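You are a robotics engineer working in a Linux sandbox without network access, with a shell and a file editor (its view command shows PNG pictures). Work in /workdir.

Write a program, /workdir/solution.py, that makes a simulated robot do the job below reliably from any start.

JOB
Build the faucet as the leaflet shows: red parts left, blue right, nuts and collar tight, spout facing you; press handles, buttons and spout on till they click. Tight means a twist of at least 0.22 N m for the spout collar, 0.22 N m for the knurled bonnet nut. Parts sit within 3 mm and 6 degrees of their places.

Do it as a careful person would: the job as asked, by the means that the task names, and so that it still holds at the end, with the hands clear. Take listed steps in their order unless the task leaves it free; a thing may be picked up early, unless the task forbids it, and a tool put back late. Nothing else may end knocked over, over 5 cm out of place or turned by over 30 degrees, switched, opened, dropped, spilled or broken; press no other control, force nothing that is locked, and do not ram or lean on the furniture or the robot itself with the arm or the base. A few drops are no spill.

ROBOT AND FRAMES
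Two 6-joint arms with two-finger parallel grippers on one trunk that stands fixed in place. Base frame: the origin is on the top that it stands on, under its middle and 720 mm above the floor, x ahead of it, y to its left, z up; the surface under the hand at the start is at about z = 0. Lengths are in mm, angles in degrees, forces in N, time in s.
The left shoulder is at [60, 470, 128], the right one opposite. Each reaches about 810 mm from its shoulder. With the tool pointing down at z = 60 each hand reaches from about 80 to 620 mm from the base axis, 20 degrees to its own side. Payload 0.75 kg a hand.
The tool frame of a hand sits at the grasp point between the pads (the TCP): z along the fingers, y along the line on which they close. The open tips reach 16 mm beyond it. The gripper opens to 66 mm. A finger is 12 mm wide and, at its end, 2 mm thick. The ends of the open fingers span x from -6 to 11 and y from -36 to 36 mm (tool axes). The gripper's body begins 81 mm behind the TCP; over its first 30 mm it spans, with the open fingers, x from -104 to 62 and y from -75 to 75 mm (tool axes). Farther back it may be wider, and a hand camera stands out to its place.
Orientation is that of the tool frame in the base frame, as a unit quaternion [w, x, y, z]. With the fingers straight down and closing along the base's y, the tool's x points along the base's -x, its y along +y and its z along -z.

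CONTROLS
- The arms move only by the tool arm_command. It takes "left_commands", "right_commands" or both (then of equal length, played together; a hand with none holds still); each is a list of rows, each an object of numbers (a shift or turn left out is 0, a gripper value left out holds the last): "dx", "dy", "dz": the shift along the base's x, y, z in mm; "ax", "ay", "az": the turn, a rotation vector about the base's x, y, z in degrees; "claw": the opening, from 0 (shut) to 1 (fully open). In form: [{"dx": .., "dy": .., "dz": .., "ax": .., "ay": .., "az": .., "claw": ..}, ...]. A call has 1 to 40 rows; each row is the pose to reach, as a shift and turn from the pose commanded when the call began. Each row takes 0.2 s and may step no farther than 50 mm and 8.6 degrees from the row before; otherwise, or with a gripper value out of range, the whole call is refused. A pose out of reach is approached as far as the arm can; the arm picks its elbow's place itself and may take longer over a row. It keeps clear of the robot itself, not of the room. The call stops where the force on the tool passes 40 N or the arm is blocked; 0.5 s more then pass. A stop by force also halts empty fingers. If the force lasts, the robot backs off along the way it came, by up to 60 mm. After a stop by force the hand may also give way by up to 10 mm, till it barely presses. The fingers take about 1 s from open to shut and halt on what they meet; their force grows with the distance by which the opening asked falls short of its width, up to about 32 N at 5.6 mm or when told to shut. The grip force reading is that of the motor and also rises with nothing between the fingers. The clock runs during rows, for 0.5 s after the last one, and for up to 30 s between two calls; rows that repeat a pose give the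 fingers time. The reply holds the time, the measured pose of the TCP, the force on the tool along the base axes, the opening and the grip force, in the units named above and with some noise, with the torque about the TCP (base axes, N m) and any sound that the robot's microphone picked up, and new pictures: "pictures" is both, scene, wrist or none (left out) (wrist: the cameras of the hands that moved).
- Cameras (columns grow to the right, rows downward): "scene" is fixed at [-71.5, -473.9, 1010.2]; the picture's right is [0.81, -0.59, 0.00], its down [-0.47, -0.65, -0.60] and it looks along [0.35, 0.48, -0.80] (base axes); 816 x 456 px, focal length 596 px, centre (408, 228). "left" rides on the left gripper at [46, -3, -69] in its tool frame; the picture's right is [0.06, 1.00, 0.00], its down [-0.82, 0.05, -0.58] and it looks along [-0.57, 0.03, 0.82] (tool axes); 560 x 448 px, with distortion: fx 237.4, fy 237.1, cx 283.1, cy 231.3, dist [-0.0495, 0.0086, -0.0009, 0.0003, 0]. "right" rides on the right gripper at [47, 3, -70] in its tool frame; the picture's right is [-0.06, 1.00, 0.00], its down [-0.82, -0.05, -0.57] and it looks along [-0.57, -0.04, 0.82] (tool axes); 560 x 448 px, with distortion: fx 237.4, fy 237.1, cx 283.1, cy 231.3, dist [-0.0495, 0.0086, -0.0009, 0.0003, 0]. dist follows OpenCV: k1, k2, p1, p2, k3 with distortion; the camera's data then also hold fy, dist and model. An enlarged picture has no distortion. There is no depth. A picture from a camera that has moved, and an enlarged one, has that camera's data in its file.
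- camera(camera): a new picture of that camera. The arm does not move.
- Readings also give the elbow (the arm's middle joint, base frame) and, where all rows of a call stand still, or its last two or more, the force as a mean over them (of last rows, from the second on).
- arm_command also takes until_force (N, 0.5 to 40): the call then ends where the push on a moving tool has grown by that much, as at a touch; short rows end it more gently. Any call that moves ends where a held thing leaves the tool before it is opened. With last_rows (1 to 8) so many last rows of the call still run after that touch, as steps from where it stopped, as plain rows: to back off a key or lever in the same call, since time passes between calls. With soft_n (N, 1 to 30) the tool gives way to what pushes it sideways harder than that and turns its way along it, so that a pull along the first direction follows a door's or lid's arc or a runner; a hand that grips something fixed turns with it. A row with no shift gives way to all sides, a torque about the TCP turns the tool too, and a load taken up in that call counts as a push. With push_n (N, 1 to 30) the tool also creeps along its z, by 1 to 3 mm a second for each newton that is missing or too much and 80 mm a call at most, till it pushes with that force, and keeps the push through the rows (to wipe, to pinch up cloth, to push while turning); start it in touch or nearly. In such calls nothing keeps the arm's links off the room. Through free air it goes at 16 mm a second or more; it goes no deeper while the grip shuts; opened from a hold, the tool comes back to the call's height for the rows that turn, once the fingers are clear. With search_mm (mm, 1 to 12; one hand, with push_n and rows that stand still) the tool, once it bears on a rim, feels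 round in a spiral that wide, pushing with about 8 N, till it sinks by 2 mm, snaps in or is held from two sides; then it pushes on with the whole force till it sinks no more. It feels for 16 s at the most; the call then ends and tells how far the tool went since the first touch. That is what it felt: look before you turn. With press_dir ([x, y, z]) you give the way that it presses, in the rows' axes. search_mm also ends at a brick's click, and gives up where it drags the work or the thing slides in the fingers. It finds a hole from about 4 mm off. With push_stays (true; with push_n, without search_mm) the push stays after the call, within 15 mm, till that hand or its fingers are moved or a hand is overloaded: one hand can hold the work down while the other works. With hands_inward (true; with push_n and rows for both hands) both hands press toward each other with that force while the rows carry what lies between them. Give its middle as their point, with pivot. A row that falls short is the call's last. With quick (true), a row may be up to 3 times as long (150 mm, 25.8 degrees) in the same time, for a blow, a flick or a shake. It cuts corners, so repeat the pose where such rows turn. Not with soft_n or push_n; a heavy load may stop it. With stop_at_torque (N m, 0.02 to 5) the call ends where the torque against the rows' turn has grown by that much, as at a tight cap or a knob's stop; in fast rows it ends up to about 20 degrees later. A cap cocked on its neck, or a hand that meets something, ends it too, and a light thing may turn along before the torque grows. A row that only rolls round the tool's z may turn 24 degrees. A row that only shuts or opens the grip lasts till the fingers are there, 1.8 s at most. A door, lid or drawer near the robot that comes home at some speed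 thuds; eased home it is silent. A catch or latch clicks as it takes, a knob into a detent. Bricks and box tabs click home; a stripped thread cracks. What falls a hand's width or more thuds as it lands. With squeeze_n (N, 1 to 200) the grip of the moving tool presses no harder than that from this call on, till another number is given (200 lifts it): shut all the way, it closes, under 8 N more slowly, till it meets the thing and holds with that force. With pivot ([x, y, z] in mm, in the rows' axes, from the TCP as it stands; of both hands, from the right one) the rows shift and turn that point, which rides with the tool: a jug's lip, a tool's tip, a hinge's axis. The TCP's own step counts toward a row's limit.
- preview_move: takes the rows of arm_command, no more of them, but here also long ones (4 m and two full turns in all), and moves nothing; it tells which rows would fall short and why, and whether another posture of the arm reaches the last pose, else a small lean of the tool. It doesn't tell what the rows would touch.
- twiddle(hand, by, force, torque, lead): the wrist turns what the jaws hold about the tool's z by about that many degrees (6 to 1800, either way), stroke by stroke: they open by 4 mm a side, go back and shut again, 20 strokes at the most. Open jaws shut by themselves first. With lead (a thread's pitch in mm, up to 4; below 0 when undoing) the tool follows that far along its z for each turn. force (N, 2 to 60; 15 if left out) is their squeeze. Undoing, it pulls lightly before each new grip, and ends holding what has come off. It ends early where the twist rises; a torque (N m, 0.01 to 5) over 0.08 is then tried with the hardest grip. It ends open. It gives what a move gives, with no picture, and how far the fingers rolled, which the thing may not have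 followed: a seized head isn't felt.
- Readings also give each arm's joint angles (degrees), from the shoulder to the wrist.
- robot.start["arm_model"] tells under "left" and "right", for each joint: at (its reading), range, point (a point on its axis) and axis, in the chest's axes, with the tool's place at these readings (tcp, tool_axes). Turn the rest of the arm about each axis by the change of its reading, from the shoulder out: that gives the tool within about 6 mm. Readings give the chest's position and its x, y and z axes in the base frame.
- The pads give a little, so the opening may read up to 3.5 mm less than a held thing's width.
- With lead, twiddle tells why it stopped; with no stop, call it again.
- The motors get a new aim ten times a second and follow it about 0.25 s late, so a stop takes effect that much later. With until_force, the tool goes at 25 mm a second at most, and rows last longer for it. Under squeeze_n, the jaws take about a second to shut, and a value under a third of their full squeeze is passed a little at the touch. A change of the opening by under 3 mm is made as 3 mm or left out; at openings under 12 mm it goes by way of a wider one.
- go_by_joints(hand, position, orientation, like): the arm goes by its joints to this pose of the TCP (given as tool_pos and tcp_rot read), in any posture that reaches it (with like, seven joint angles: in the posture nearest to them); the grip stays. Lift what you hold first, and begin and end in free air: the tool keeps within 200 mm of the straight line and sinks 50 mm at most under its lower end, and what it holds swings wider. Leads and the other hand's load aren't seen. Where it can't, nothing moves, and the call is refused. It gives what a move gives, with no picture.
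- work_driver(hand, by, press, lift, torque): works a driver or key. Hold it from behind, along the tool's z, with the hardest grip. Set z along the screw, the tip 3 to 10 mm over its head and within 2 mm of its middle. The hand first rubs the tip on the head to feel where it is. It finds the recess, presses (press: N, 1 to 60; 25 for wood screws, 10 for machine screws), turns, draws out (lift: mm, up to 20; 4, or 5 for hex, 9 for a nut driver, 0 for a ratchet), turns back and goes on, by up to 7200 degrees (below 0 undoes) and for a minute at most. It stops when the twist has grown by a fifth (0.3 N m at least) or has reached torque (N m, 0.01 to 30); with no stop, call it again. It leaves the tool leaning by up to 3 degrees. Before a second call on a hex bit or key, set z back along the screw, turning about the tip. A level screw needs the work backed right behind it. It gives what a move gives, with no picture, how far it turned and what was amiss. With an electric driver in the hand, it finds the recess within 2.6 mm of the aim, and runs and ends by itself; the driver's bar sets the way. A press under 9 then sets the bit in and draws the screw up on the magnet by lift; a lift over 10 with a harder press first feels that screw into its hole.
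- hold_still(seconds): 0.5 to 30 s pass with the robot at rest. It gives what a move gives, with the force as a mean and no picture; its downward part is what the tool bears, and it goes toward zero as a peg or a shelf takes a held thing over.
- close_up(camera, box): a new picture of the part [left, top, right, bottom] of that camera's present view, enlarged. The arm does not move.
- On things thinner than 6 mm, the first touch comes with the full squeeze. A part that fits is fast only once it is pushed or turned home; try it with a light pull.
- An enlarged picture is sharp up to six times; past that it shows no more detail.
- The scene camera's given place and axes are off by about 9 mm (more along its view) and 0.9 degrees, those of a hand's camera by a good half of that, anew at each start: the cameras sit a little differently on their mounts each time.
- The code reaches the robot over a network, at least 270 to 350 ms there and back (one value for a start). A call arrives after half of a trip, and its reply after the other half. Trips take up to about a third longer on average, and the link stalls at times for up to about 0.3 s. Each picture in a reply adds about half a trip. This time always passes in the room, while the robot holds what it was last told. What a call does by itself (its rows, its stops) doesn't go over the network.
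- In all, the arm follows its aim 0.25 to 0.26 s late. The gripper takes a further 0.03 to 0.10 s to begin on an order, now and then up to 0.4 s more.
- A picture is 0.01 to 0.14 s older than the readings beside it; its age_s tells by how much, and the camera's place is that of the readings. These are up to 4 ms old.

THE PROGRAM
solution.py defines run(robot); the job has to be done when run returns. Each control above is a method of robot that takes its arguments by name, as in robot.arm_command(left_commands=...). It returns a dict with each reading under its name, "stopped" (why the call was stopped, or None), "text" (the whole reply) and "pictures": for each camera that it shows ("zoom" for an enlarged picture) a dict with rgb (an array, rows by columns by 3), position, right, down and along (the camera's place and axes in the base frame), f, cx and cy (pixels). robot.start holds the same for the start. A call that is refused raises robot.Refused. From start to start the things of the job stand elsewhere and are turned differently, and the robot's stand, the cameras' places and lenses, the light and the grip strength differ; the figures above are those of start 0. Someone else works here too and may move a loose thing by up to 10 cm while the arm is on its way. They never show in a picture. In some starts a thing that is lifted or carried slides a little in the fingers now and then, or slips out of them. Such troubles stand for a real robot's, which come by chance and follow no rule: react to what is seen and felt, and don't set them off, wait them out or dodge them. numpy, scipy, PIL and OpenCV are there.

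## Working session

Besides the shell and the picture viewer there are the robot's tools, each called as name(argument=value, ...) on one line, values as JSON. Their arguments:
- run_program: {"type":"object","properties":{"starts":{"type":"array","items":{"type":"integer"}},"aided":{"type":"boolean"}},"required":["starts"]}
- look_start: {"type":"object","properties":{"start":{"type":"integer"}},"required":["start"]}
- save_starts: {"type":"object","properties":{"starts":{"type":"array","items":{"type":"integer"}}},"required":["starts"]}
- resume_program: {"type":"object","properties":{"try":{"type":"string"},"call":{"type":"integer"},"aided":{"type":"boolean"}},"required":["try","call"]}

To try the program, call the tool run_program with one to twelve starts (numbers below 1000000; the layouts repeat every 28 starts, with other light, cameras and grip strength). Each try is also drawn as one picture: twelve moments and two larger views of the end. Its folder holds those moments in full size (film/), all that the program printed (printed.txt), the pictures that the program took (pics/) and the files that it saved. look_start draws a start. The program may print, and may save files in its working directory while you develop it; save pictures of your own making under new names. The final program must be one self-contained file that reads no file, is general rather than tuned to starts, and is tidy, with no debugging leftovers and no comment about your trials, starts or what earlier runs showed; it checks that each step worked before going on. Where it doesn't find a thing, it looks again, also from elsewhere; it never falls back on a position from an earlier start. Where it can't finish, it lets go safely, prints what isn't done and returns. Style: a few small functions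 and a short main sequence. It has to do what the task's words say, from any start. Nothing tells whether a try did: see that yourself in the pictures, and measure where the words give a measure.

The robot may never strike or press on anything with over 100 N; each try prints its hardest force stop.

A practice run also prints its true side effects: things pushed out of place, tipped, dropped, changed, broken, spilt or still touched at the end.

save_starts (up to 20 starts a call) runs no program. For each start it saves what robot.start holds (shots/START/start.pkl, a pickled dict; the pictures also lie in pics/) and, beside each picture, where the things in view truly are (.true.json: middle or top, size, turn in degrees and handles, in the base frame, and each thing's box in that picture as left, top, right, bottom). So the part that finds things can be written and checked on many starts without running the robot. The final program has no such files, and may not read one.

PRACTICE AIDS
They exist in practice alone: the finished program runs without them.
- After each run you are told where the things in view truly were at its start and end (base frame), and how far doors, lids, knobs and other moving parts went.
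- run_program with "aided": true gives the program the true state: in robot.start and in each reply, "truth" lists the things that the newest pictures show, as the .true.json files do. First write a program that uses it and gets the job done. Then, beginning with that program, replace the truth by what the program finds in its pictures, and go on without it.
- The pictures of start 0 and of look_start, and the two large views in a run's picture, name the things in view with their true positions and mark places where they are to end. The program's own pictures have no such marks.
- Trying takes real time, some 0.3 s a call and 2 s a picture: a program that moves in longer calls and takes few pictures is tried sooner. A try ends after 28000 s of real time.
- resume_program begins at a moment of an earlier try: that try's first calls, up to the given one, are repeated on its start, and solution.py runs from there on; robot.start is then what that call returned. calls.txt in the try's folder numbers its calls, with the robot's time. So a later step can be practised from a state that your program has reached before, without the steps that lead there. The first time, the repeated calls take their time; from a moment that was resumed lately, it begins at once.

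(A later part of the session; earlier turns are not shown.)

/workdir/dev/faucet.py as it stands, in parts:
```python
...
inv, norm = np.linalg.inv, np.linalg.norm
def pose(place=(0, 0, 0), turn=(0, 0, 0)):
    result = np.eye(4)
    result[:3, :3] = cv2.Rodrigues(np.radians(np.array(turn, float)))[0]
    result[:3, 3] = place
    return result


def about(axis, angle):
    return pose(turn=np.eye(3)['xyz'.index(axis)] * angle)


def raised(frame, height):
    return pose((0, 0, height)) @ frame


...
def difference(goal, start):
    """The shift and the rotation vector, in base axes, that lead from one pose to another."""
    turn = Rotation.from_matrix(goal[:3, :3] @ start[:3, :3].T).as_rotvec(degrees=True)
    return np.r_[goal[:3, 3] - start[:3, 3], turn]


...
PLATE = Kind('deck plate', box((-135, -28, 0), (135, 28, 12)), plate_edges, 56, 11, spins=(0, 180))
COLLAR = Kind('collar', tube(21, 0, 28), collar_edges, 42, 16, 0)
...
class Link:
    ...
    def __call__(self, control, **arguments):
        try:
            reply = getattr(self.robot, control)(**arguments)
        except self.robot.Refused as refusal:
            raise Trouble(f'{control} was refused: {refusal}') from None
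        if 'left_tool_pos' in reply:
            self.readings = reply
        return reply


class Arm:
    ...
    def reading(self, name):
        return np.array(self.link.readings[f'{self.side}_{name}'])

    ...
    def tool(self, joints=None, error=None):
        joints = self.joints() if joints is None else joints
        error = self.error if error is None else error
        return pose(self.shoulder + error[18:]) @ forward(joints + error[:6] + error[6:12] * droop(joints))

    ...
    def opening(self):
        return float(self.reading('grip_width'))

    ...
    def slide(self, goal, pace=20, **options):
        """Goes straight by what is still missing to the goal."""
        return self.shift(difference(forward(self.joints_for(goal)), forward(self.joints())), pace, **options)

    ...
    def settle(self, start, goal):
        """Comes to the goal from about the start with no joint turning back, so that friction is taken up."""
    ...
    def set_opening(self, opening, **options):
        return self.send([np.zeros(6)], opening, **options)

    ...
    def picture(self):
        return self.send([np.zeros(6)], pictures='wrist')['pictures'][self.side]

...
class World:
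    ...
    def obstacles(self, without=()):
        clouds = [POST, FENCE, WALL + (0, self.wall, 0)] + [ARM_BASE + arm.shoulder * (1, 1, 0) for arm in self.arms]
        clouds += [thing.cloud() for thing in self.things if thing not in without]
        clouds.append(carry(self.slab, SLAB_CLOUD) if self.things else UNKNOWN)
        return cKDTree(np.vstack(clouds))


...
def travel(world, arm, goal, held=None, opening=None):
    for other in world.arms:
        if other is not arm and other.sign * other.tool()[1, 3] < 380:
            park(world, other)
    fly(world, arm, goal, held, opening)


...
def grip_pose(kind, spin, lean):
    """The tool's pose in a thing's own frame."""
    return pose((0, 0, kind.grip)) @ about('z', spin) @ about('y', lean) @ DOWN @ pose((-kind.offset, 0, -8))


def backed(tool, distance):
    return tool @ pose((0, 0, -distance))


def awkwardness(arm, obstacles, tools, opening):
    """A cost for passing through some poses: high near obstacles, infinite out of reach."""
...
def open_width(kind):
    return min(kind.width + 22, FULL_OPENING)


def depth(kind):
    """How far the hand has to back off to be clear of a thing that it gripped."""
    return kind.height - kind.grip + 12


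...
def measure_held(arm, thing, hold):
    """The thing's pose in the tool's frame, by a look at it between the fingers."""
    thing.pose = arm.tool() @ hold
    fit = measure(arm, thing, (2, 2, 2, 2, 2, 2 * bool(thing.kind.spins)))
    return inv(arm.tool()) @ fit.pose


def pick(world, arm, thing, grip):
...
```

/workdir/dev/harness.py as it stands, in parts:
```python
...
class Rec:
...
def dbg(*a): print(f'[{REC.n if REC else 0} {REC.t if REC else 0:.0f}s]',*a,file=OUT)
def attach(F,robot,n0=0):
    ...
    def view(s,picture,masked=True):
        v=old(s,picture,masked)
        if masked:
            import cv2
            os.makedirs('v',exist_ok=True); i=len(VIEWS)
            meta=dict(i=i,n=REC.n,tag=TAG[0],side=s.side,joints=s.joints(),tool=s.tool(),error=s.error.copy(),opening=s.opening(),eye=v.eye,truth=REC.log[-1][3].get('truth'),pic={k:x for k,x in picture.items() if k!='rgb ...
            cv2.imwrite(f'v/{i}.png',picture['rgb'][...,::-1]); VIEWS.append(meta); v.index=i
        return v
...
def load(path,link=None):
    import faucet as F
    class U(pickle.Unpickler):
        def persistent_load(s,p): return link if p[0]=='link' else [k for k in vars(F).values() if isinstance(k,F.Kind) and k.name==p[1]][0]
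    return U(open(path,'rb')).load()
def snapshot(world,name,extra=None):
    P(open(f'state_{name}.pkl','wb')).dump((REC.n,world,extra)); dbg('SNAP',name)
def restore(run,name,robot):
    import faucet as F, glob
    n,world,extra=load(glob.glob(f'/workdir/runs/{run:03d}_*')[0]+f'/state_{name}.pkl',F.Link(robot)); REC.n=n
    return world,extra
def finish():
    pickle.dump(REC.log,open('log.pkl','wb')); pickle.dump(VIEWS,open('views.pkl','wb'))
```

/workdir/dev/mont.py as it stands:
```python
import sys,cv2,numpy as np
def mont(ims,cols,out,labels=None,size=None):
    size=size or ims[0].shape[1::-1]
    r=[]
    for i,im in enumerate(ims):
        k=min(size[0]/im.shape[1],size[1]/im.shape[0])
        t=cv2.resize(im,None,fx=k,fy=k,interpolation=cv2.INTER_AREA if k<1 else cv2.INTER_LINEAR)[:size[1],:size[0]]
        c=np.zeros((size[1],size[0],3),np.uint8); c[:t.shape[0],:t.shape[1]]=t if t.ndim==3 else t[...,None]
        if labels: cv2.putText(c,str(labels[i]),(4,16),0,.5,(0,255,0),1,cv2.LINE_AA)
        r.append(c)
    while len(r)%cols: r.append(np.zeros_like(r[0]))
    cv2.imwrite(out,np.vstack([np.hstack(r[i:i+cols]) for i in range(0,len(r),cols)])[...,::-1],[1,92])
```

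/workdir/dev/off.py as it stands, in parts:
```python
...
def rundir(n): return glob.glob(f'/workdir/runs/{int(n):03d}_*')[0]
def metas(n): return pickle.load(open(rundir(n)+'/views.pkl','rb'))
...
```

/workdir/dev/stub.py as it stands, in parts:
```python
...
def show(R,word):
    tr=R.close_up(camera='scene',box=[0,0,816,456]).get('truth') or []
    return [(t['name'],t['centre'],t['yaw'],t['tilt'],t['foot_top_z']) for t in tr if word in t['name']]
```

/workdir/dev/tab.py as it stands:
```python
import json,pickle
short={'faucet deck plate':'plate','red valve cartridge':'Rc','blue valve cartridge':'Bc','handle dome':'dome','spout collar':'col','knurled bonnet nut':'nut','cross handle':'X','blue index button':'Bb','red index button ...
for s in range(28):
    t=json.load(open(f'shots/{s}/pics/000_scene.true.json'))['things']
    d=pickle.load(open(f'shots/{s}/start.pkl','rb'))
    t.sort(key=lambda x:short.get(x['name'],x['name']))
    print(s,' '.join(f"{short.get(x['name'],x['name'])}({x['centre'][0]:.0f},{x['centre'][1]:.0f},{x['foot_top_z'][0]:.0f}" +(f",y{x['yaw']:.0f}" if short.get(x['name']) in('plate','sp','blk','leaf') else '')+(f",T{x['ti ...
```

```bash
cd /workdir && cat dev/harness.py dev/stub.py dev/off.py dev/build.py; cat runs/013_start0/dbg.txt | tail -60
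```

```text
"""Logging harness (development only)."""
import sys, pickle, time, builtins, traceback, copy, os
import numpy as np
np.set_printoptions(precision=2,suppress=True,linewidth=190)
OUT=None
class Rec:
    def __init__(s,robot,n0=0):
        s._r=robot; s.n=n0; s.start=robot.start; s.Refused=robot.Refused; s.log=[]; s.truth={}; s.t=0; s.lastpic=None
    def __getattr__(s,name):
        f=getattr(s._r,name)
        def g(**kw):
            s.n+=1; r=f(**kw); s.t=r.get('time',s.t)
            s.log.append((s.n,name,kw,{k:v for k,v in r.items() if k!='pictures'}))
            if r.get('stopped'): dbg('  STOP',name,r['stopped'])
            return r
        return g
REC=None; VIEWS=[]; TAG=['']
def dbg(*a): print(f'[{REC.n if REC else 0} {REC.t if REC else 0:.0f}s]',*a,file=OUT)
def attach(F,robot,n0=0):
    global REC,OUT
    OUT=open('dbg.txt','a',buffering=1)
    REC=Rec(robot,n0)
    old=F.Arm.view
    def view(s,picture,masked=True):
        v=old(s,picture,masked)
        if masked:
            import cv2
            os.makedirs('v',exist_ok=True); i=len(VIEWS)
            meta=dict(i=i,n=REC.n,tag=TAG[0],side=s.side,joints=s.joints(),tool=s.tool(),error=s.error.copy(),opening=s.opening(),eye=v.eye,truth=REC.log[-1][3].get('truth'),pic={k:x for k,x in picture.items() if k!='rgb'})
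            cv2.imwrite(f'v/{i}.png',picture['rgb'][...,::-1]); VIEWS.append(meta); v.index=i
        return v
    F.Arm.view=view
    oldfit=F.Fit.__init__
    def fit(s,view,model,guess,*a,**k):
        oldfit(s,view,model,guess,*a,**k)
        dbg('   fit v',getattr(view,'index','-'),getattr(model,'__name__',''),'share %.2f'%s.share,s.count,'at',s.pose[:3,3],'moved',F.difference(s.pose,guess))
    F.Fit.__init__=fit
    return REC
class P(pickle.Pickler):
    def persistent_id(s,o):
        import faucet as F
        if isinstance(o,F.Kind): return ('kind',o.name)
        if isinstance(o,F.Link): return ('link','')
def load(path,link=None):
    import faucet as F
    class U(pickle.Unpickler):
        def persistent_load(s,p): return link if p[0]=='link' else [k for k in vars(F).values() if isinstance(k,F.Kind) and k.name==p[1]][0]
    return U(open(path,'rb')).load()
def snapshot(world,name,extra=None):
    P(open(f'state_{name}.pkl','wb')).dump((REC.n,world,extra)); dbg('SNAP',name)
def restore(run,name,robot):
    import faucet as F, glob
    n,world,extra=load(glob.glob(f'/workdir/runs/{run:03d}_*')[0]+f'/state_{name}.pkl',F.Link(robot)); REC.n=n
    return world,extra
def finish():
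    pickle.dump(REC.log,open('log.pkl','wb')); pickle.dump(VIEWS,open('views.pkl','wb'))
import faucet as F, numpy as np, glob, json, os
from faucet import *
NAMES={'faucet deck plate':PLATE,'spout collar':COLLAR,'knurled bonnet nut':NUT,'handle dome':DOME,'cross handle':HANDLE,'red valve cartridge':RED_CARTRIDGE,'blue valve cartridge':BLUE_CARTRIDGE,'red index button':RED_BUTTON,'blue index button':BLUE_BUTTON,'gooseneck spout':SPOUT,'faucet parts block':BLOCK,'leaflet':LEAFLET}
def things_from(truths):
    out=[]
    for t in truths:
        k=NAMES.get(t['name']); c=np.array(t['centre'])
        if k is None: continue
        T=pose((c[0],c[1],t['foot_top_z'][0]),(0,0,t['yaw'] if k.spins or k in(BLOCK,LEAFLET,SPOUT) else 0))
        if k is LEAFLET: T=T@about('z',90)@pose((-96,0,0))
        if k is BLOCK: T=T@about('z',90)
        if k is SPOUT: T=T@about('z',-90)@pose((-55,0,0))
        if not any(o.kind is k and norm(o.pose[:2,3]-T[:2,3])<15 for o in out): out.append(Thing(k,T))
    return out
def all_truth(R): return [t for l in R.log for t in (l[3].get('truth') or [])]+list(R.start.get('truth') or [])
def show(R,word):
    tr=R.close_up(camera='scene',box=[0,0,816,456]).get('truth') or []
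    return [(t['name'],t['centre'],t['yaw'],t['tilt'],t['foot_top_z']) for t in tr if word in t['name']]
"""offline helpers"""
import sys,pickle,time; sys.path.insert(0,'/workdir/dev')
import numpy as np, cv2, build
build_src=build.source(); open('/workdir/dev/faucet.py','w').write(build_src)
import faucet as F
from faucet import *
from mont import mont
np.set_printoptions(precision=2,suppress=True,linewidth=190)
import glob
def rundir(n): return glob.glob(f'/workdir/runs/{int(n):03d}_*')[0]
def metas(n): return pickle.load(open(rundir(n)+'/views.pkl','rb'))
def logs(n): return pickle.load(open(rundir(n)+'/log.pkl','rb'))
def state(n,name):
    import harness
    return harness.load(rundir(n)+f'/state_{name}.pkl')[1]
def getview(n,m,arm=None):
    p=dict(m['pic']); p['rgb']=cv2.imread(f"{rundir(n)}/v/{m['i']}.png")[...,::-1]
    tool=arm.tool(m['joints']) if arm else m['tool']
    v=View(p,tool@arm.mount() if arm else m['eye']); v.tool=tool
    for s in(1,-1): v.cover(carry(tool,(FINGER_HULL+(0,m['opening']/2,0))*(1,s,1)))
    if 'dist' in p: v.free[-20:]=0
    return v
def draw(v,model,T,im=None,reach=3):
    im=v.rgb.astype(np.uint8).copy() if im is None else im; rows,px,n=v.trace(model,T); off,ok,seen=find_edges(v,rows,px,n,reach)
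    for u,k,o,g,s in zip(px,n,off,ok,seen):
        c=(0,255,0) if g and abs(o)<1 else (255,255,0) if g else (255,0,255) if s else (90,90,255)
        if abs(u).max()<2000: cv2.line(im,tuple(int(x) for x in np.round(u*16)),tuple(int(x) for x in np.round((u+2.5*k)*16)),c,1,cv2.LINE_AA,4)
    return im
import glob
def source(): return ''.join(open(f).read() for f in sorted(glob.glob('/workdir/dev/src/*.py')))
if __name__=='__main__': open('/workdir/dev/faucet.py','w').write(source())
[3 6s]    fit v - <lambda> share 0.84 67 at [ 284.87 -126.66  332.45] moved [-0.39  0.07  0.64 -0.02 -0.03  0.08]
[3 6s]    fit v 0 slab_edges share 0.60 137 at [274.11  58.57  50.55] moved [ 0.01  1.63 -3.69  1.01  0.24  0.26]
[5 13s]    fit v - <lambda> share 0.69 55 at [320.48 -95.79 363.82] moved [ 0.27 -0.85  0.94 -0.01  0.02  0.06]
[5 13s]    fit v 1 slab_edges share 0.54 142 at [281.6   58.07  56.35] moved [-0.01  0.75 -1.17  0.73 -0.74 -0.37]
[8 21s]    fit v 2 slab_edges share 0.62 148 at [282.34  57.05  46.24] moved [-0.58 -0.1   0.42  0.76  1.14  0.28]
[11 30s]    fit v 3 slab_edges share 0.64 167 at [279.8   59.36  46.99] moved [ 0.3   0.51 -2.71  0.85  0.27 -0.02]
[11 30s] right [ 0.33  0.38 -0.03 -0.63 -0.39  1.49 -0.   -0.06  0.03 -0.1  -0.36  0.    7.34  2.06 -9.13 -0.13  0.    0.28 -2.14  0.74 -0.63] [281.09  60.26  48.  ] -0.00221302556245017 14.258990287780762
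[24 60s]    fit v - <lambda> share 0.81 65 at [235.47 106.56 323.09] moved [-0.04  0.21  0.35 -0.14  0.05 -0.12]
[24 60s]    fit v 9 slab_edges share 0.65 155 at [272.58  42.39  53.16] moved [-0.08  0.27  1.31  1.05 -0.05  0.34]
[26 66s]    fit v - <lambda> share 0.85 68 at [331.73 178.24 378.74] moved [ 0.08 -0.36 -0.48  0.04  0.05 -0.08]
[26 66s]    fit v 10 slab_edges share 0.65 148 at [284.75  58.37  49.59] moved [-0.07 -0.13 -1.1  -0.13 -0.29  0.14]
[29 75s]    fit v 11 slab_edges share 0.73 165 at [283.58  58.98  46.22] moved [-0.52 -0.23  1.5  -0.2   0.81 -0.44]
[32 86s]    fit v 12 slab_edges share 0.69 193 at [282.64  60.5   48.45] moved [-0.02  0.48 -0.65  0.04 -0.56  0.03]
[32 86s] left [  0.03   0.52  -0.24   1.79   1.54  -0.53   0.    -0.07  -0.01   0.2   -0.02  -0.     5.07   3.54 -11.72  -0.29  -0.31  -0.09   0.09  -0.21  -0.28] [284.02  61.31  48.  ] 0.21282846929988222 40.86711549758911
[47 123s] [('deck plate', array([337., 312.,   0.])), ('red cartridge', array([ 285., -239.,   12.])), ('dome', array([ 17., 174.,   0.])), ('blue cartridge', array([179.,  49.,   0.])), ('dome', array([ 42., 336.,   0.])), ('collar', array([446., 408.,   0.])), ('nut', array([410., 571.,   0.])), ('handle', array([ 514., -337.,    0.])), ('nut', array([295., 464.,   0.])), ('handle', array([170., -38.,   0.])), ('blue button', array([ 451., -247.,    0.])), ('spout', array([ 346.33, -280.86,   10.  ])), ('block', array([ 275., -236.,    0.])), ('red button', array([ 215., -369.,    0.])), ('leaflet', array([521.06, 110.35,   0.  ]))]
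[50 130s]    fit v 20 slab_edges share 0.72 161 at [283.64  61.88  47.19] moved [ 0.4   0.83 -0.08 -0.22  0.25 -0.07]
[52 138s]    fit v 21 slab_edges share 0.71 102 at [282.79  62.18  47.87] moved [ 0.12 -0.39  0.77  0.97  0.64 -0.17]
[55 149s]    fit v 22 slab_edges share 0.75 91 at [283.4   62.63  48.16] moved [ 0.04 -0.67  0.92 -0.39  0.42  0.05]
[58 158s]    fit v 23 slab_edges share 0.71 115 at [282.78  62.16  47.85] moved [-0.25  0.23  0.02  0.04  1.    0.06]
[60 166s]    fit v 24 slab_edges share 0.60 136 at [282.47  62.51  47.71] moved [-0.09 -0.7  -0.27  0.24  0.32 -0.22]
[60 166s] left [ -0.08   0.39  -0.29   1.79   1.76  -0.86  -0.    -0.15   0.09   0.04   0.11  -0.     5.25   3.65 -11.83  -0.29  -0.3   -0.07   0.1   -0.51  -0.43] [282.26  62.59  48.  ] 0.41884764400421476 79.26422500610352
[64 181s]    fit v 25 slab_edges share 0.69 143 at [281.96  62.48  47.04] moved [ 0.07  0.41  0.13 -0.42  1.18 -0.17]
[66 189s]    fit v 26 slab_edges share 0.69 95 at [281.71  61.87  47.73] moved [-0.16 -0.77  0.31  0.52  0.96 -0.03]
[69 200s]    fit v 27 slab_edges share 0.49 67 at [282.24  62.73  47.45] moved [ 0.04  0.37 -0.16 -0.7  -0.08 -0.06]
[72 208s]    fit v 28 slab_edges share 0.64 103 at [281.92  61.9   47.86] moved [ 0.11  0.27 -1.41  0.85 -0.05  0.14]
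[74 217s]    fit v 29 slab_edges share 0.57 133 at [282.39  63.12  47.71] moved [-0.2  -0.11 -0.25 -0.2   0.18 -0.02]
[74 217s] right [ 0.79  0.49 -0.02 -0.97 -0.55  1.57 -0.   -0.1  -0.07  0.03  0.07 -0.    7.23  1.96 -9.15 -0.01  0.01  0.06 -0.09  0.87 -0.13] [282.22  62.15  48.  ] 0.4195155997582662 106.39599370956421
[77 228s] SNAP surveyed
[77 228s] real 109.50800204277039
```

View /workdir/start0/pics/000_scene.png

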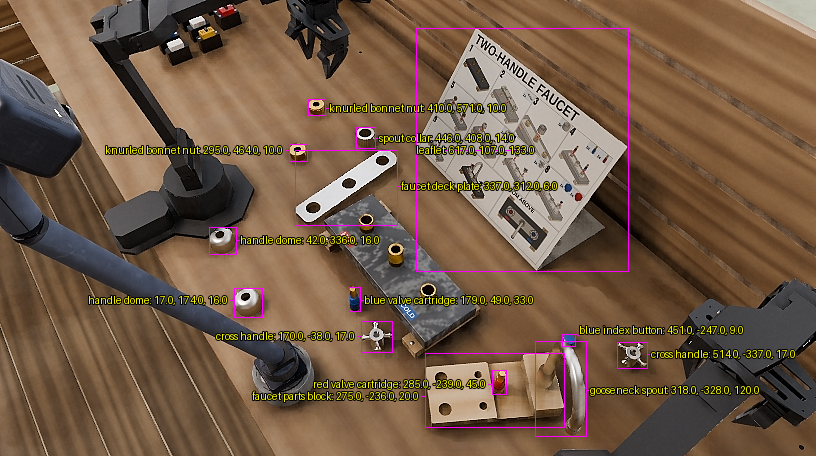

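```bash
cd /workdir && cat dev/mont.py; ls runs/013_start0 runs/013_start0/film; cat shots/0/pics/*scene.true.json | python3 -c "
import json,sys
d=json.load(sys.stdin)
for t in (d if isinstance(d,list) else d.get('things',d)): print(t)
"; python3 dev/tab.py | head -80
```

```text
import sys,cv2,numpy as np
def mont(ims,cols,out,labels=None,size=None):
    size=size or ims[0].shape[1::-1]
    r=[]
    for i,im in enumerate(ims):
        k=min(size[0]/im.shape[1],size[1]/im.shape[0])
        t=cv2.resize(im,None,fx=k,fy=k,interpolation=cv2.INTER_AREA if k<1 else cv2.INTER_LINEAR)[:size[1],:size[0]]
        c=np.zeros((size[1],size[0],3),np.uint8); c[:t.shape[0],:t.shape[1]]=t if t.ndim==3 else t[...,None]
        if labels: cv2.putText(c,str(labels[i]),(4,16),0,.5,(0,255,0),1,cv2.LINE_AA)
        r.append(c)
    while len(r)%cols: r.append(np.zeros_like(r[0]))
    cv2.imwrite(out,np.vstack([np.hstack(r[i:i+cols]) for i in range(0,len(r),cols)])[...,::-1],[1,92])
runs/013_start0:
calls.txt
dbg.txt
film
film.png
log.pkl
pics
printed.txt
solution.py
state_surveyed.pkl
v
views.pkl

runs/013_start0/film:
00_0s.png
01_12s.png
02_36s.png
03_48s.png
04_65s.png
05_82s.png
06_109s.png
07_128s.png
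08_156s.png
09_176s.png
10_216s.png
11_228s.png
{'name': 'faucet deck plate', 'centre': [337.0, 312.0, 6.0], 'size': [270.0, 56.0, 12.0], 'yaw': 7.0, 'tilt': 0, 'foot_top_z': [0.0, 12.0], 'box': [295, 150, 397, 225]}
{'name': 'red valve cartridge', 'centre': [285.0, -239.0, 45.0], 'size': [20.0, 20.0, 66.0], 'yaw': -23.0, 'tilt': 0, 'foot_top_z': [12.0, 78.0], 'box': [492, 370, 506, 394]}
{'name': 'handle dome', 'centre': [17.0, 174.0, 16.0], 'size': [49.0, 49.0, 32.0], 'yaw': -166.0, 'tilt': 0, 'foot_top_z': [0.0, 32.0], 'box': [234, 288, 262, 317]}
{'name': 'blue valve cartridge', 'centre': [179.0, 49.0, 33.0], 'size': [20.0, 20.0, 66.0], 'yaw': -166.0, 'tilt': 0, 'foot_top_z': [0.0, 66.0], 'box': [349, 287, 360, 311]}
{'name': 'handle dome', 'centre': [42.0, 336.0, 16.0], 'size': [49.0, 49.0, 32.0], 'yaw': 7.0, 'tilt': 0, 'foot_top_z': [0.0, 32.0], 'box': [209, 227, 236, 254]}
{'name': 'spout collar', 'centre': [446.0, 408.0, 14.0], 'size': [42.0, 42.0, 28.0], 'yaw': -158.0, 'tilt': 0, 'foot_top_z': [0.0, 28.0], 'box': [356, 127, 375, 148]}
{'name': 'knurled bonnet nut', 'centre': [410.0, 571.0, 10.0], 'size': [38.0, 38.0, 19.0], 'yaw': 143.0, 'tilt': 0, 'foot_top_z': [0.0, 19.0], 'box': [308, 99, 325, 115]}
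{'name': 'cross handle', 'centre': [514.0, -337.0, 17.0], 'size': [58.0, 58.0, 34.0], 'yaw': -85.0, 'tilt': 0, 'foot_top_z': [0.0, 34.0], 'box': [617, 342, 647, 368]}
{'name': 'knurled bonnet nut', 'centre': [295.0, 464.0, 10.0], 'size': [38.0, 38.0, 19.0], 'yaw': -134.0, 'tilt': 0, 'foot_top_z': [0.0, 19.0], 'box': [289, 144, 307, 161]}
{'name': 'cross handle', 'centre': [170.0, -38.0, 17.0], 'size': [58.0, 58.0, 34.0], 'yaw': 60.0, 'tilt': 0, 'foot_top_z': [0.0, 34.0], 'box': [361, 321, 392, 352]}
{'name': 'blue index button', 'centre': [451.0, -247.0, 9.0], 'size': [21.0, 21.0, 18.0], 'yaw': -62.0, 'tilt': 0, 'foot_top_z': [0.0, 19.0], 'box': [562, 334, 575, 346]}
{'name': 'gooseneck spout', 'centre': [318.0, -328.0, 120.0], 'size': [28.0, 135.0, 217.0], 'yaw': -31.0, 'tilt': 2, 'foot_top_z': [10.0, 230.0], 'box': [535, 341, 586, 436]}
{'name': 'faucet parts block', 'centre': [275.0, -236.0, 20.0], 'size': [100.0, 220.0, 39.0], 'yaw': -121.0, 'tilt': 0, 'foot_top_z': [0.0, 39.0], 'box': [425, 353, 564, 427]}
{'name': 'leaflet', 'centre': [617.0, 107.0, 133.0], 'size': [420.0, 193.0, 265.0], 'yaw': -92.0, 'tilt': 0, 'foot_top_z': [0.0, 265.0], 'box': [416, 28, 628, 271]}
0 Bb(451,-247,0) Bc(179,49,0) Rc(285,-239,12) X(514,-337,0) X(170,-38,0) blk(275,-236,0,y-121) col(446,408,0) dome(17,174,0) dome(42,336,0) leaf(617,107,0,y-92) nut(410,571,0) nut(295,464,0) plate(337,312,0,y7) sp(318,-328,10,y-31,T2)
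1 Bb(166,-591,0) Bc(188,-376,0) Rb(411,-276,0)* Rc(171,-252,0) X(488,-489,0) X(267,-626,0) blk(310,-391,0,y-94) col(429,24,0) dome(126,229,0) dome(157,65,0) leaf(583,-7,0,y-87) nut(336,145,0) nut(414,200,0) plate(339,391,0,y-3) sp(391,-453,10,y-4,T2)
2 Bb(131,-268,0) Bc(356,-435,0) Rb(256,-334,0) Rc(141,-65,0) X(39,-290,0) X(372,-106,0) blk(294,-241,0,y-81) col(376,147,0)* dome(109,-8,0) dome(495,430,0) leaf(542,38,0,y-90) nut(297,416,0) nut(388,362,0) plate(86,259,0,y168) sp(387,-282,10,y9,T2)
3 Bc(191,-542,0) Rc(381,-338,0) X(207,-671,0) X(301,-674,0) blk(347,-540,0,y-88) col(364,185,0) dome(78,-196,0) dome(147,59,0) leaf(578,-190,0,y-91) nut(238,176,0) nut(486,265,0) plate(391,-118,0,y-97) sp(434,-593,10,y2,T2)
4 Bb(161,-265,0) Bc(360,-254,0) Rb(453,-412,0) Rc(168,-352,0) X(443,-750,0) X(127,-635,0) blk(380,-529,0,y-99) col(452,35,0) dome(259,122,0) dome(441,-190,0) leaf(607,-195,0,y-91) nut(98,161,0) nut(384,177,0) plate(261,-8,0,y-10) sp(455,-598,10,y-9,T2)
5 Bb(350,52,0) Bc(426,-229,0) Rb(305,-367,0) Rc(218,-248,0) X(77,-91,0) X(391,-18,0) blk(262,-181,0,y-88) col(453,463,0) dome(358,474,0) dome(392,173,0) nut(225,470,0) nut(303,605,0) plate(63,209,0,y-112) sp(348,-235,10,y2,T2)
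6 Bc(286,-418,0) Rb(480,-172,0)* Rc(152,-172,0) X(452,-66,0) X(196,-357,0) blk(317,-218,0,y-88) col(558,352,0) dome(450,55,0) dome(161,198,0) nut(220,464,0) nut(383,451,0) plate(328,343,0,y-1) sp(405,-271,10,y2,T2)
7 Bb(163,-360,0) Bc(229,-396,0) Rb(456,-182,0) Rc(283,-397,0) X(93,-260,0) X(434,-58,0) blk(320,-210,0,y-90) col(484,322,0) dome(422,129,0) dome(216,572,0) leaf(624,102,0,y-90) nut(238,498,0) nut(510,384,0) plate(257,357,0,y11) sp(405,-266,10,y0,T2)
8 Bb(488,-354,0) Bc(287,-404,0) Rb(177,-407,0)* Rc(449,-288,0) X(480,-511,0) X(405,-32,0)* blk(274,-311,0,y-88) col(519,308,0) dome(453,115,0) dome(61,130,0) leaf(615,0,0,y-89) nut(146,303,0) nut(450,376,0)* plate(338,230,0,y-180) sp(360,-364,10,y2,T2)
9 Bb(426,-390,0) Bc(293,-372,0) Rb(202,-135,0) Rc(357,-131,0) X(32,-191,0) X(493,-201,0) blk(315,-225,0,y-85) col(387,483,0) dome(271,554,0) dome(446,388,0) leaf(623,102,0,y-90) nut(210,444,0) nut(472,541,0) plate(276,284,0,y6) sp(404,-274,10,y5,T2)
10 Bb(149,-343,0)* Bc(466,-370,0) Rb(289,-225,0)* Rc(399,-124,0) X(258,-420,0) X(336,-519,0) blk(321,-308,0,y-89) col(429,271,0) dome(405,77,0) dome(389,-39,0)* leaf(587,-106,0,y-84) nut(190,430,0) nut(375,358,0) plate(230,282,0,y-178) sp(407,-363,10,y1,T2)
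11 Bb(318,-232,0) Bc(386,-335,0) Rb(339,-189,0) Rc(425,-326,0) X(170,-636,0) X(76,-284,0) blk(294,-462,0,y-80) col(386,229,0) dome(105,280,0) dome(109,-22,0) leaf(566,-251,0,y-90) nut(53,130,0) nut(218,157,0) plate(329,41,0,y-11) sp(387,-503,10,y10,T2)
12 Bb(360,-530,0)* Bc(298,-597,0) Rb(389,-503,0,T180)* Rc(220,-464,-4,T90) X(113,-309,0) X(451,-633,0) blk(368,-411,0,y-79) col(405,194,0) dome(494,288,0) dome(118,229,0) leaf(558,-47,0,y-92) nut(300,278,0) nut(242,372,0) plate(226,105,0,y5) sp(462,-449,10,y11,T2)
13 Bb(210,-578,0) Bc(232,-438,0) Rb(242,-707,0) Rc(188,-331,0) X(324,-663,0) blk(320,-510,0,y-90) col(480,169,0) dome(275,121,0) dome(125,-138,0) leaf(558,-297,0,y-91) nut(209,272,0) nut(391,201,0) plate(301,42,0,y-1) sp(405,-566,10,y0,T2)
14 Bb(261,-235,0) Bc(155,-200,0) Rb(417,25,12) Rc(189,-147,0) X(383,-549,0) X(441,-152,0) blk(366,-339,0,y-80) col(257,240,0) dome(466,437,0) dome(34,298,0) leaf(625,-116,0,y-91) nut(206,378,0) nut(395,313,0) plate(436,73,0,y-89) sp(459,-380,10,y10,T2)
15 Bb(403,-187,0)* Bc(169,-102,0) Rb(149,-150,0)* Rc(143,-348,0) X(366,-495,0) X(495,-304,0) blk(311,-311,0,y-94) col(454,253,0) dome(99,156,0) dome(497,397,0) leaf(609,10,0,y-90) nut(298,423,0) nut(287,266,0) plate(415,38,0,y99) sp(392,-372,10,y-4,T2)
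16 Bb(476,-361,0) Bc(487,-223,0) Rb(170,-146,0) Rc(181,-495,0) X(411,-125,0) X(263,-482,0) blk(269,-363,0,y-90) col(472,9,0) dome(349,130,0) dome(149,-71,0) leaf(622,-72,0,y-90) nut(247,364,0) nut(350,203,0) plate(147,170,0,y69) sp(354,-418,10,y0,T2)
17 Bb(342,-583,0) Bc(424,-239,0) Rb(379,-625,0) Rc(144,-568,0) X(211,-607,0) X(485,-425,0) blk(319,-445,0,y-90) col(431,154,0)* dome(309,227,0) dome(406,-152,0) leaf(611,-120,0,y-90) nut(183,201,0) nut(521,192,0) plate(347,60,0,y-1) sp(404,-500,10,y0,T2)
18 Bb(147,-568,0)* Bc(192,-379,0) Rb(387,-304,0) Rc(331,-434,0) X(453,-393,0) blk(302,-545,0,y-106) col(473,78,0) dome(452,-97,0) dome(463,188,0) leaf(613,-250,0,y-88) nut(217,275,0) nut(292,224,0) plate(278,60,0,y-134) sp(368,-622,10,y-16,T2)
19 Bb(459,-411,0) Bc(446,-238,0) Rb(145,-306,0) Rc(257,-504,0) X(94,-119,0) X(537,-296,0) blk(307,-327,0,y-91) col(385,280,0) dome(506,318,0) dome(101,150,0) leaf(600,6,0,y-96) nut(312,325,0) nut(244,442,0) plate(415,82,0,y95) sp(390,-385,10,y-1,T2)
20 Bb(159,-88,0) Bc(456,-163,0) Rb(288,-69,-4,T90) Rc(302,-231,0) X(182,-280,0) X(299,-400,0) col(435,435,0) dome(373,157,0) dome(210,658,0) leaf(546,141,0,y-95) nut(215,486,0) nut(335,511,0) plate(235,317,0,y-4) sp(369,-193,10,y3,T2)
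21 Bb(322,-229,0)* Bc(314,-406,0) Rb(468,-29,0) Rc(135,18,0) X(397,-492,0) X(238,-515,0) blk(320,-310,0,y-90) col(508,327,0) dome(407,-43,0) dome(64,132,0) leaf(626,6,0,y-91) nut(116,348,0) nut(221,410,0) plate(368,204,0,y-17) sp(405,-366,10,y0,T2)
22 Bb(282,-324,0) Bc(221,-605,0) Rb(403,-320,0) Rc(169,-549,0) X(176,-151,0) X(327,-634,0) blk(356,-419,0,y-82) col(448,206,0) dome(309,137,0) dome(271,259,0) leaf(599,-97,0,y-97) nut(123,202,0) nut(245,388,0) plate(421,-8,0,y-88) sp(448,-462,10,y8,T2)
23 Bb(316,-342,0) Bc(409,-367,0) Rb(440,38,0) Rc(408,-31,0) X(217,-317,0) X(559,-257,0) blk(273,-211,0,y-89) col(388,432,0) dome(362,554,0) dome(115,135,0) leaf(595,57,0,y-91) nut(213,475,0) nut(298,435,0) plate(353,322,0,y0) sp(359,-265,10,y1,T2)
24 Bb(269,-441,0) Bc(181,-519,0) Rb(474,-264,0) Rc(281,-551,0)* X(136,-133,0) X(124,-324,0) blk(347,-348,0,y-91) col(539,278,0) dome(114,301,0) dome(426,-66,0) leaf(602,-83,0,y-91) nut(266,278,0) nut(377,351,0) plate(299,167,0,y165) sp(432,-405,10,y-1,T2)
25 Bb(265,-641,0) Bc(326,-538,0) Rb(150,-155,0) Rc(188,-226,0) X(355,-651,0) X(73,-227,0) blk(348,-434,0,y-94) col(499,94,0) dome(402,-221,0) dome(67,130,0) nut(174,152,0) nut(216,225,0) plate(292,36,0,y-12) sp(429,-496,10,y-4,T2)
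26 Bb(321,-491,0) Bc(454,-236,0) Rb(349,-319,12) Rc(199,-115,0) X(248,-490,0) X(78,-126,0) blk(323,-352,0,y-94) col(540,248,0)* dome(176,216,0) dome(268,239,0) leaf(613,-40,0,y-90) nut(337,378,0) nut(340,471,0) plate(426,179,0,y90) sp(404,-414,10,y-4,T2)
27 Bb(504,-477,0) Bc(275,-563,0) Rc(361,-296,0) X(129,-631,0) X(336,-754,0) blk(323,-496,0,y-89) col(444,31,0) dome(117,-78,0) dome(163,11,0) leaf(564,-221,0,y-89) nut(243,248,0) nut(344,124,0) plate(426,225,0,y-91) sp(408,-551,10,y1,T2)
```

```bash
cd /workdir && cat > dev/run_head.py <<'EOF'
import sys; sys.path.insert(0,'/workdir/dev')
import harness as H, faucet as F, numpy as np, traceback, time, stub
from harness import dbg
from faucet import *
def first(w,kind): return [t for t in w.things if t.kind is kind and not t.fitted][0]
def rel(w,T): return difference(inv(w.slab)@T,pose())
def st(arm): return f"open {arm.opening():.1f} gf {float(arm.reading('grasp_force')):.1f} F {arm.reading('force')} M {arm.reading('moment')}"
def say(r): return r['text'].split('left_tool_pos')[0].replace('\n',' | ')[:400]
def run(robot):
    R=H.attach(F,robot); t0=time.time()
    try: main(R)
    except Exception: dbg(traceback.format_exc())
    dbg('real',time.time()-t0); H.finish()
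EOF
cat > /tmp/body.py <<'EOF'
def choose(w,thing,seat):
    obs=w.obstacles([thing]); best=[]
    for arm in w.arms:
        spins=thing.kind.spins or range(0,360,15)
        for spin in spins:
            g=grip_pose(thing.kind,spin,0); k=thing.kind
            c1=awkwardness(arm,obs,(thing.pose@g,backed(thing.pose@g,depth(k)+30)),open_width(k))
            for turn in ([0] if k is PLATE else k.spins and (0,90,180,270) or range(0,360,30)):
                s=seat@about('z',turn)
                best.append((c1+awkwardness(arm,obs,(s@g,backed(s@g,60)),open_width(k)),arm.side,spin,turn))
    best.sort(); dbg(best[:3]); c,side,spin,turn=best[0]
    return [a for a in w.arms if a.side==side][0],grip_pose(thing.kind,spin,0),seat@about('z',turn)
def bring(w,thing,seat,entry):
    arm,grip,seat=choose(w,thing,seat)
    H.TAG[0]='pick '+thing.kind.name
    hold=pick(w,arm,thing,grip); dbg('picked',st(arm),difference(hold,inv(grip)))
    arm.slide(raised(arm.tool(),30),10)
    H.TAG[0]='held'
    hold=measure_held(arm,thing,hold); dbg('hold',st(arm),difference(hold,inv(grip)))
    thing.pose=arm.tool()@hold
    top=raised(seat,entry)
    travel(w,arm,raised(top,30)@inv(hold),thing)
    hold=measure_held(arm,thing,hold); dbg('hold',st(arm),difference(hold,inv(grip)))
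    H.TAG[0]='over'; arm.view(arm.picture())
    arm.settle(raised(top,25)@inv(hold),raised(top,4)@inv(hold)); dbg('over',rel(w,arm.tool()@hold),st(arm))
    return arm,hold,seat
def main(R):
    w,_=H.restore(13,'surveyed',R)
    plate=first(w,PLATE); plate.pose=plate.pose@about('z',180)
    arm,hold,seat=bring(w,plate,w.slab@about('z',90),40)
    for h in (38,33,29,24,18,10,4,0,-3):
        arm.slide(raised(seat,h)@inv(hold),3); dbg(h,rel(w,arm.tool()@hold),st(arm))
    arm.view(arm.picture())
    arm.set_opening(66); arm.slide(raised(arm.tool(),70),10); plate.pose=seat; plate.fitted=True
    arm.view(arm.picture()); dbg(stub.show(R,'plate'))
    H.snapshot(w,'plate')
    col=first(w,COLLAR)
    arm,hold,seat=bring(w,col,raised(w.slab,12),28)
    for h in (26,22,18,14,10,6,3,0,-3):
        arm.slide(raised(seat,h)@inv(hold),3); dbg(h,rel(w,arm.tool()@hold),st(arm))
    dbg(stub.show(R,'collar')); arm.view(arm.picture())
    H.snapshot(w,'collar_on',(arm.side,hold))
    r=R.twiddle(hand=arm.side,by=720,force=15,torque=0.3,lead=1.5); arm.link.readings=r; dbg(r['text'])
    dbg(rel(w,arm.tool()@hold),stub.show(R,'collar'))
EOF
python3 dev/build.py; cat dev/run_head.py /tmp/body.py > solution.py
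```

```text
(no output)
```

resume_program(try="013_start0", call=77, aided=true)

```text
start 0: the program ran to its end; ended at 388 s after 73 calls; force stops 0; side effects: fc collar is still touched; picture: runs/014_start0/film.png
truly, at the start (base frame, mm): faucet deck plate middle [337.0, 312.0, 6.0], turned 7.0 degrees; red valve cartridge middle [285.0, -239.0, 45.0], turned -23.0 degrees; handle dome middle [17.0, 174.0, 16.0], turned -166.0 degrees; blue valve cartridge middle [179.0, 49.0, 33.0], turned -166.0 degrees; handle dome middle [42.0, 336.0, 16.0], turned 7.0 degrees; spout collar middle [446.0, 408.0, 14.0], turned -158.0 degrees; knurled bonnet nut middle [410.0, 571.0, 10.0], turned 143.0 degrees; cross handle middle [514.0, -337.0, 17.0], turned -85.0 degrees; knurled bonnet nut middle [295.0, 464.0, 10.0], turned -134.0 degrees; cross handle middle [170.0, -38.0, 17.0], turned 60.0 degrees; blue index button middle [451.0, -247.0, 9.0], turned -62.0 degrees; gooseneck spout middle [318.0, -328.0, 120.0], turned -31.0 degrees; faucet parts block middle [275.0, -236.0, 20.0], turned -121.0 degrees; leaflet middle [617.0, 107.0, 133.0], turned -92.0 degrees
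truly, at the end (base frame, mm): faucet deck plate middle [286.0, 59.0, 56.0], turned -90.0 degrees; red valve cartridge middle [285.0, -239.0, 45.0], turned -23.0 degrees; handle dome middle [17.0, 174.0, 16.0], turned -166.0 degrees; blue valve cartridge middle [179.0, 49.0, 33.0], turned -166.0 degrees; handle dome middle [42.0, 336.0, 16.0], turned 7.0 degrees; spout collar middle [285.0, 60.0, 80.0], turned -67.0 degrees; knurled bonnet nut middle [410.0, 571.0, 10.0], turned 143.0 degrees; cross handle middle [514.0, -337.0, 17.0], turned -85.0 degrees; red index button middle [215.0, -369.0, 9.0], turned -102.0 degrees; knurled bonnet nut middle [295.0, 464.0, 10.0], turned -134.0 degrees; cross handle middle [170.0, -38.0, 17.0], turned 60.0 degrees; blue index button middle [451.0, -247.0, 9.0], turned -62.0 degrees; gooseneck spout middle [318.0, -328.0, 120.0], turned -31.0 degrees; faucet parts block middle [275.0, -236.0, 20.0], turned -121.0 degrees; leaflet middle [617.0, 107.0, 133.0], turned -92.0 degrees
```

```bash
cd /workdir && cat runs/014_start0/dbg.txt; tail -5 runs/014_start0/calls.txt; cat > dev/sheet.py <<'EOF'
"""sheet.py RUN [first last] : montage of the views of a run"""
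from off import *
n=int(sys.argv[1]); M=metas(n)
sel=[int(a) for a in sys.argv[2].split(',')] if len(sys.argv)>2 and ',' in sys.argv[2] else range(int(sys.argv[2]),min(int(sys.argv[3]),len(M))) if len(sys.argv)>3 else range(len(M))
ims=[cv2.imread(f"{rundir(n)}/v/{i}.png")[...,::-1] for i in sel]
c=4 if len(ims)>6 else 3 if len(ims)>4 else 2
mont(ims,c,'/workdir/out/s.jpg',[f"{i} {M[i]['tag']}" for i in sel],(400,320) if c==4 else (520,416))
EOF
cd dev && python3 sheet.py 14
```

```text
[77 0s] [(np.float64(7.064982232763898), 'left', 180, 0), (np.float64(8.139994844957467), 'left', 0, 0), (inf, 'right', 0, 0)]
[79 232s]    fit v 0 plate_edges share 0.75 79 at [331.69 314.7   -0.94] moved [ 0.89  0.21 -0.2  -0.04  0.2  -0.05]
[86 242s] picked open 55.2 gf 31.9 F [-3.4  2.3  3.7] M [-0.3  -0.33  0.  ] [ 0.09  0.12 -1.03 -0.04  0.11  0.13]
[88 244s]    fit v 1 plate_edges share 0.71 71 at [326.36 317.25  19.27] moved [-0.02  0.01  0.38 -0.17  0.25  0.11]
[88 244s] hold open 55.2 gf 32.0 F [ 1.3  0.2 -7.8] M [-0.16 -0.19  0.06] [-0.05  0.18 -0.63  0.14 -1.15  0.2 ]
[90 249s]    fit v 2 plate_edges share 0.59 59 at [283.3   60.07 118.67] moved [-0.14  0.09  0.17 -0.19 -0.36 -0.11]
[90 249s] hold open 55.2 gf 31.8 F [-6.5 12.  -4.7] M [-0.14 -0.17  0.01] [-0.45  0.21 -0.29  0.12 -1.38 -0.01]
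[99 261s] over [-1.   -0.4  45.44 -0.16  0.14 89.63] open 55.2 gf 31.5 F [-2.1  5.5 -2.3] M [0.06 0.11 0.02]
[100 262s] 38 [ 0.65 -0.14 41.46  0.13 -0.41 89.94] open 55.2 gf 31.9 F [-3.7  6.1 -0.1] M [ 0.19  0.2  -0.02]
[101 264s] 33 [ 1.98 -3.06 38.59 -0.9   0.02 90.24] open 55.2 gf 31.6 F [ 2.9 -5.6 13.2] M [ 0.58  0.13 -0.01]
[102 266s] 29 [ 2.04 -3.79 38.41 -1.89  0.57 89.96] open 55.2 gf 32.0 F [ 3.3 -6.7 19.1] M [ 0.53  0.26 -0.01]
[103 268s] 24 [ 1.72 -4.23 36.41 -2.07  1.08 89.95] open 55.4 gf 32.3 F [-4.   7.  23.1] M [ 0.    0.08 -0.06]
[104 270s] 18 [-0.29  3.84 -1.1   2.3  -0.85 90.2 ] open 52.5 gf 31.2 F [  5.3 -10.4   7.8] M [ 0.12 -0.02 -0.02]
[105 272s] 10 [-0.2   3.8  -1.17  1.74 -0.78 90.17] open 52.5 gf 31.7 F [  9.3 -16.5   1.2] M [0.42 0.05 0.06]
[106 273s] 4 [-0.13  3.51 -1.24  0.83 -0.37 89.98] open 52.5 gf 31.6 F [ 10.2 -15.8  -2. ] M [ 0.43 -0.06  0.01]
[107 274s] 0 [-0.17  2.39 -1.31  0.58 -0.07 89.95] open 52.5 gf 31.7 F [  7.3 -11.6  -3.4] M [ 0.3   0.07 -0.05]
[108 275s] -3 [-0.14  1.6  -1.46  0.26  0.03 90.04] open 52.5 gf 31.5 F [ 5.  -5.7 -2.6] M [ 0.1   0.19 -0.07]
[113 281s] [('faucet deck plate', [286.0, 59.0, 56.0], -90.0, 0, [50.0, 62.0])]
[113 281s] SNAP plate
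[113 281s] [(np.float64(2.51616728204028), 'left', 0, 270), (np.float64(2.5264653521785045), 'left', 330, 300), (np.float64(2.550869211902055), 'left', 30, 240)]
[116 289s]    fit v 6 collar_edges share 0.71 68 at [440.43 411.53   0.24] moved [ 0.46 -0.   -0.88 -0.02  0.04 -0.  ]
[127 306s] picked open 40.3 gf 31.6 F [ 1.6 -0.3  4.5] M [-0.14  0.29  0.04] [-1.01  0.18 -1.2  -0.03 -0.17  0.03]
[129 308s]    fit v 7 collar_edges share 0.68 55 at [435.07 413.69  16.58] moved [ 0.34  0.11 -0.5   0.2   0.25 -0.  ]
[129 308s] hold open 40.3 gf 31.9 F [ 0.8  0.7 -8. ] M [-0.02 -0.26  0.01] [-0.87  0.42 -0.14 -0.3  -0.1   0.03]
[131 313s]    fit v 8 collar_edges share 0.54 44 at [285.32  62.17 125.23] moved [-0.33  0.25  0.35  0.13  0.82 -0.05]
[131 313s] hold open 40.3 gf 31.9 F [-6.1 11.3 -4.8] M [-0.2  -0.13  0.01] [-1.78  0.39 -0.02 -0.27 -2.76  0.05]
[137 321s] over [ -0.49  -0.08  42.45  -0.17   0.07 -89.85] open 40.3 gf 32.1 F [ 0.2 -1.4  1.8] M [0.14 0.14 0.03]
[138 323s] 26 [ -0.37  -0.46  39.83  -0.24  -0.14 -89.96] open 40.3 gf 32.4 F [ 1.9 -1.6  5.4] M [0.22 0.11 0.03]
[139 324s] 22 [ -0.62  -0.52  34.93  -0.21  -0.37 -90.2 ] open 40.1 gf 31.4 F [ 0.  -1.9  3.8] M [0.21 0.14 0.03]
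[140 325s] 18 [ -0.01   0.06  30.02   0.3    0.16 -90.27] open 40.1 gf 30.9 F [-2.8  4.   0.3] M [-0.32 -0.05 -0.03]
[141 326s] 14 [  0.32   0.18  28.6    0.24  -0.06 -89.98] open 40.1 gf 30.6 F [ 2.7 -4.2 11.5] M [ 0.33  0.1  -0.01]
[142 328s] 10 [  0.32   0.54  23.69   0.21  -0.17 -89.81] open 40.1 gf 31.0 F [-1.3  3.1  8.9] M [0.27 0.1  0.03]
[143 329s] 6 [  0.4    1.1   17.2    0.16   0.08 -89.9 ] open 39.9 gf 30.8 F [-0.4  2.1 11.4] M [ 0.33 -0.06 -0.07]
[144 330s] 3 [  0.35   1.09  17.19   0.06   0.12 -89.87] open 39.9 gf 30.9 F [-3.9  7.4 12.8] M [ 0.33 -0.06 -0.01]
[145 331s] 0 [  0.38  -0.29  15.67  -0.01  -0.1  -89.87] open 39.9 gf 30.6 F [-2.   4.8 18. ] M [ 0.46  0.06 -0.01]
[146 333s] -3 [  0.46  -1.86  12.8   -0.42  -0.66 -90.03] open 40.1 gf 31.2 F [-2.6  4.3 21.1] M [ 0.53  0.07 -0.02]
[147 333s] [('spout collar', [285.0, 60.0, 80.0], 106.0, 0, [66.0, 94.0])]
[148 334s] SNAP collar_on
[149 388s]   STOP twiddle the arm has no room for the strokes
[149 388s] time: 387.6
left_tool_pos: [281.5, 54.5, 82.8]
left_tcp_rot: [-0.003, 0.967, -0.255, -0.021]
left_force: [-1.0, 4.6, 2.5]
left_moment: [-0.1, 0.03, 0.05]
left_grip_width: 41.2
left_grasp_force: 15.0
left_joint angles: [61.3, 27.1, 0.0, 79.4, 1.5, 75.3, -148.7]
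left_elbow: [151.0, 304.2, 368.0]
right_tool_pos: [331.6, -453.0, 353.6]
right_tcp_rot: [-0.001, -0.006, 1.0, 0.009]
right_force: [-0.1, -0.4, -0.1]
right_moment: [0.01, -0.04, 0.01]
right_grip_width: 65.9
right_grasp_force: 0.0
right_joint angles: [2.9, -11.8, 0.0, 78.3, 1.1, 113.6, 2.6]
right_elbow: [57.0, -470.0, 433.9]
chest position: [-0.0, 0.0, 128.0]
chest axes: [[1.0, 0.0, 0.0], [0.0, 1.0, 0.0], [0.0, 0.0, 1.0]]
fingers rolled: 175.0
strokes: 6
stopped: the arm has no room for the strokes
[150 388s] [ -0.88   0.66   9.11   6.83  -4.51 150.11] [('spout collar', [285.0, 60.0, 80.0], -67.0, 0, [66.0, 93.0])]
[150 388s] real 64.90546298027039
146 332.8 s arm_command
147 333.1 s close_up
148 334.4 s arm_command
149 387.6 s twiddle
150 387.9 s close_up
```

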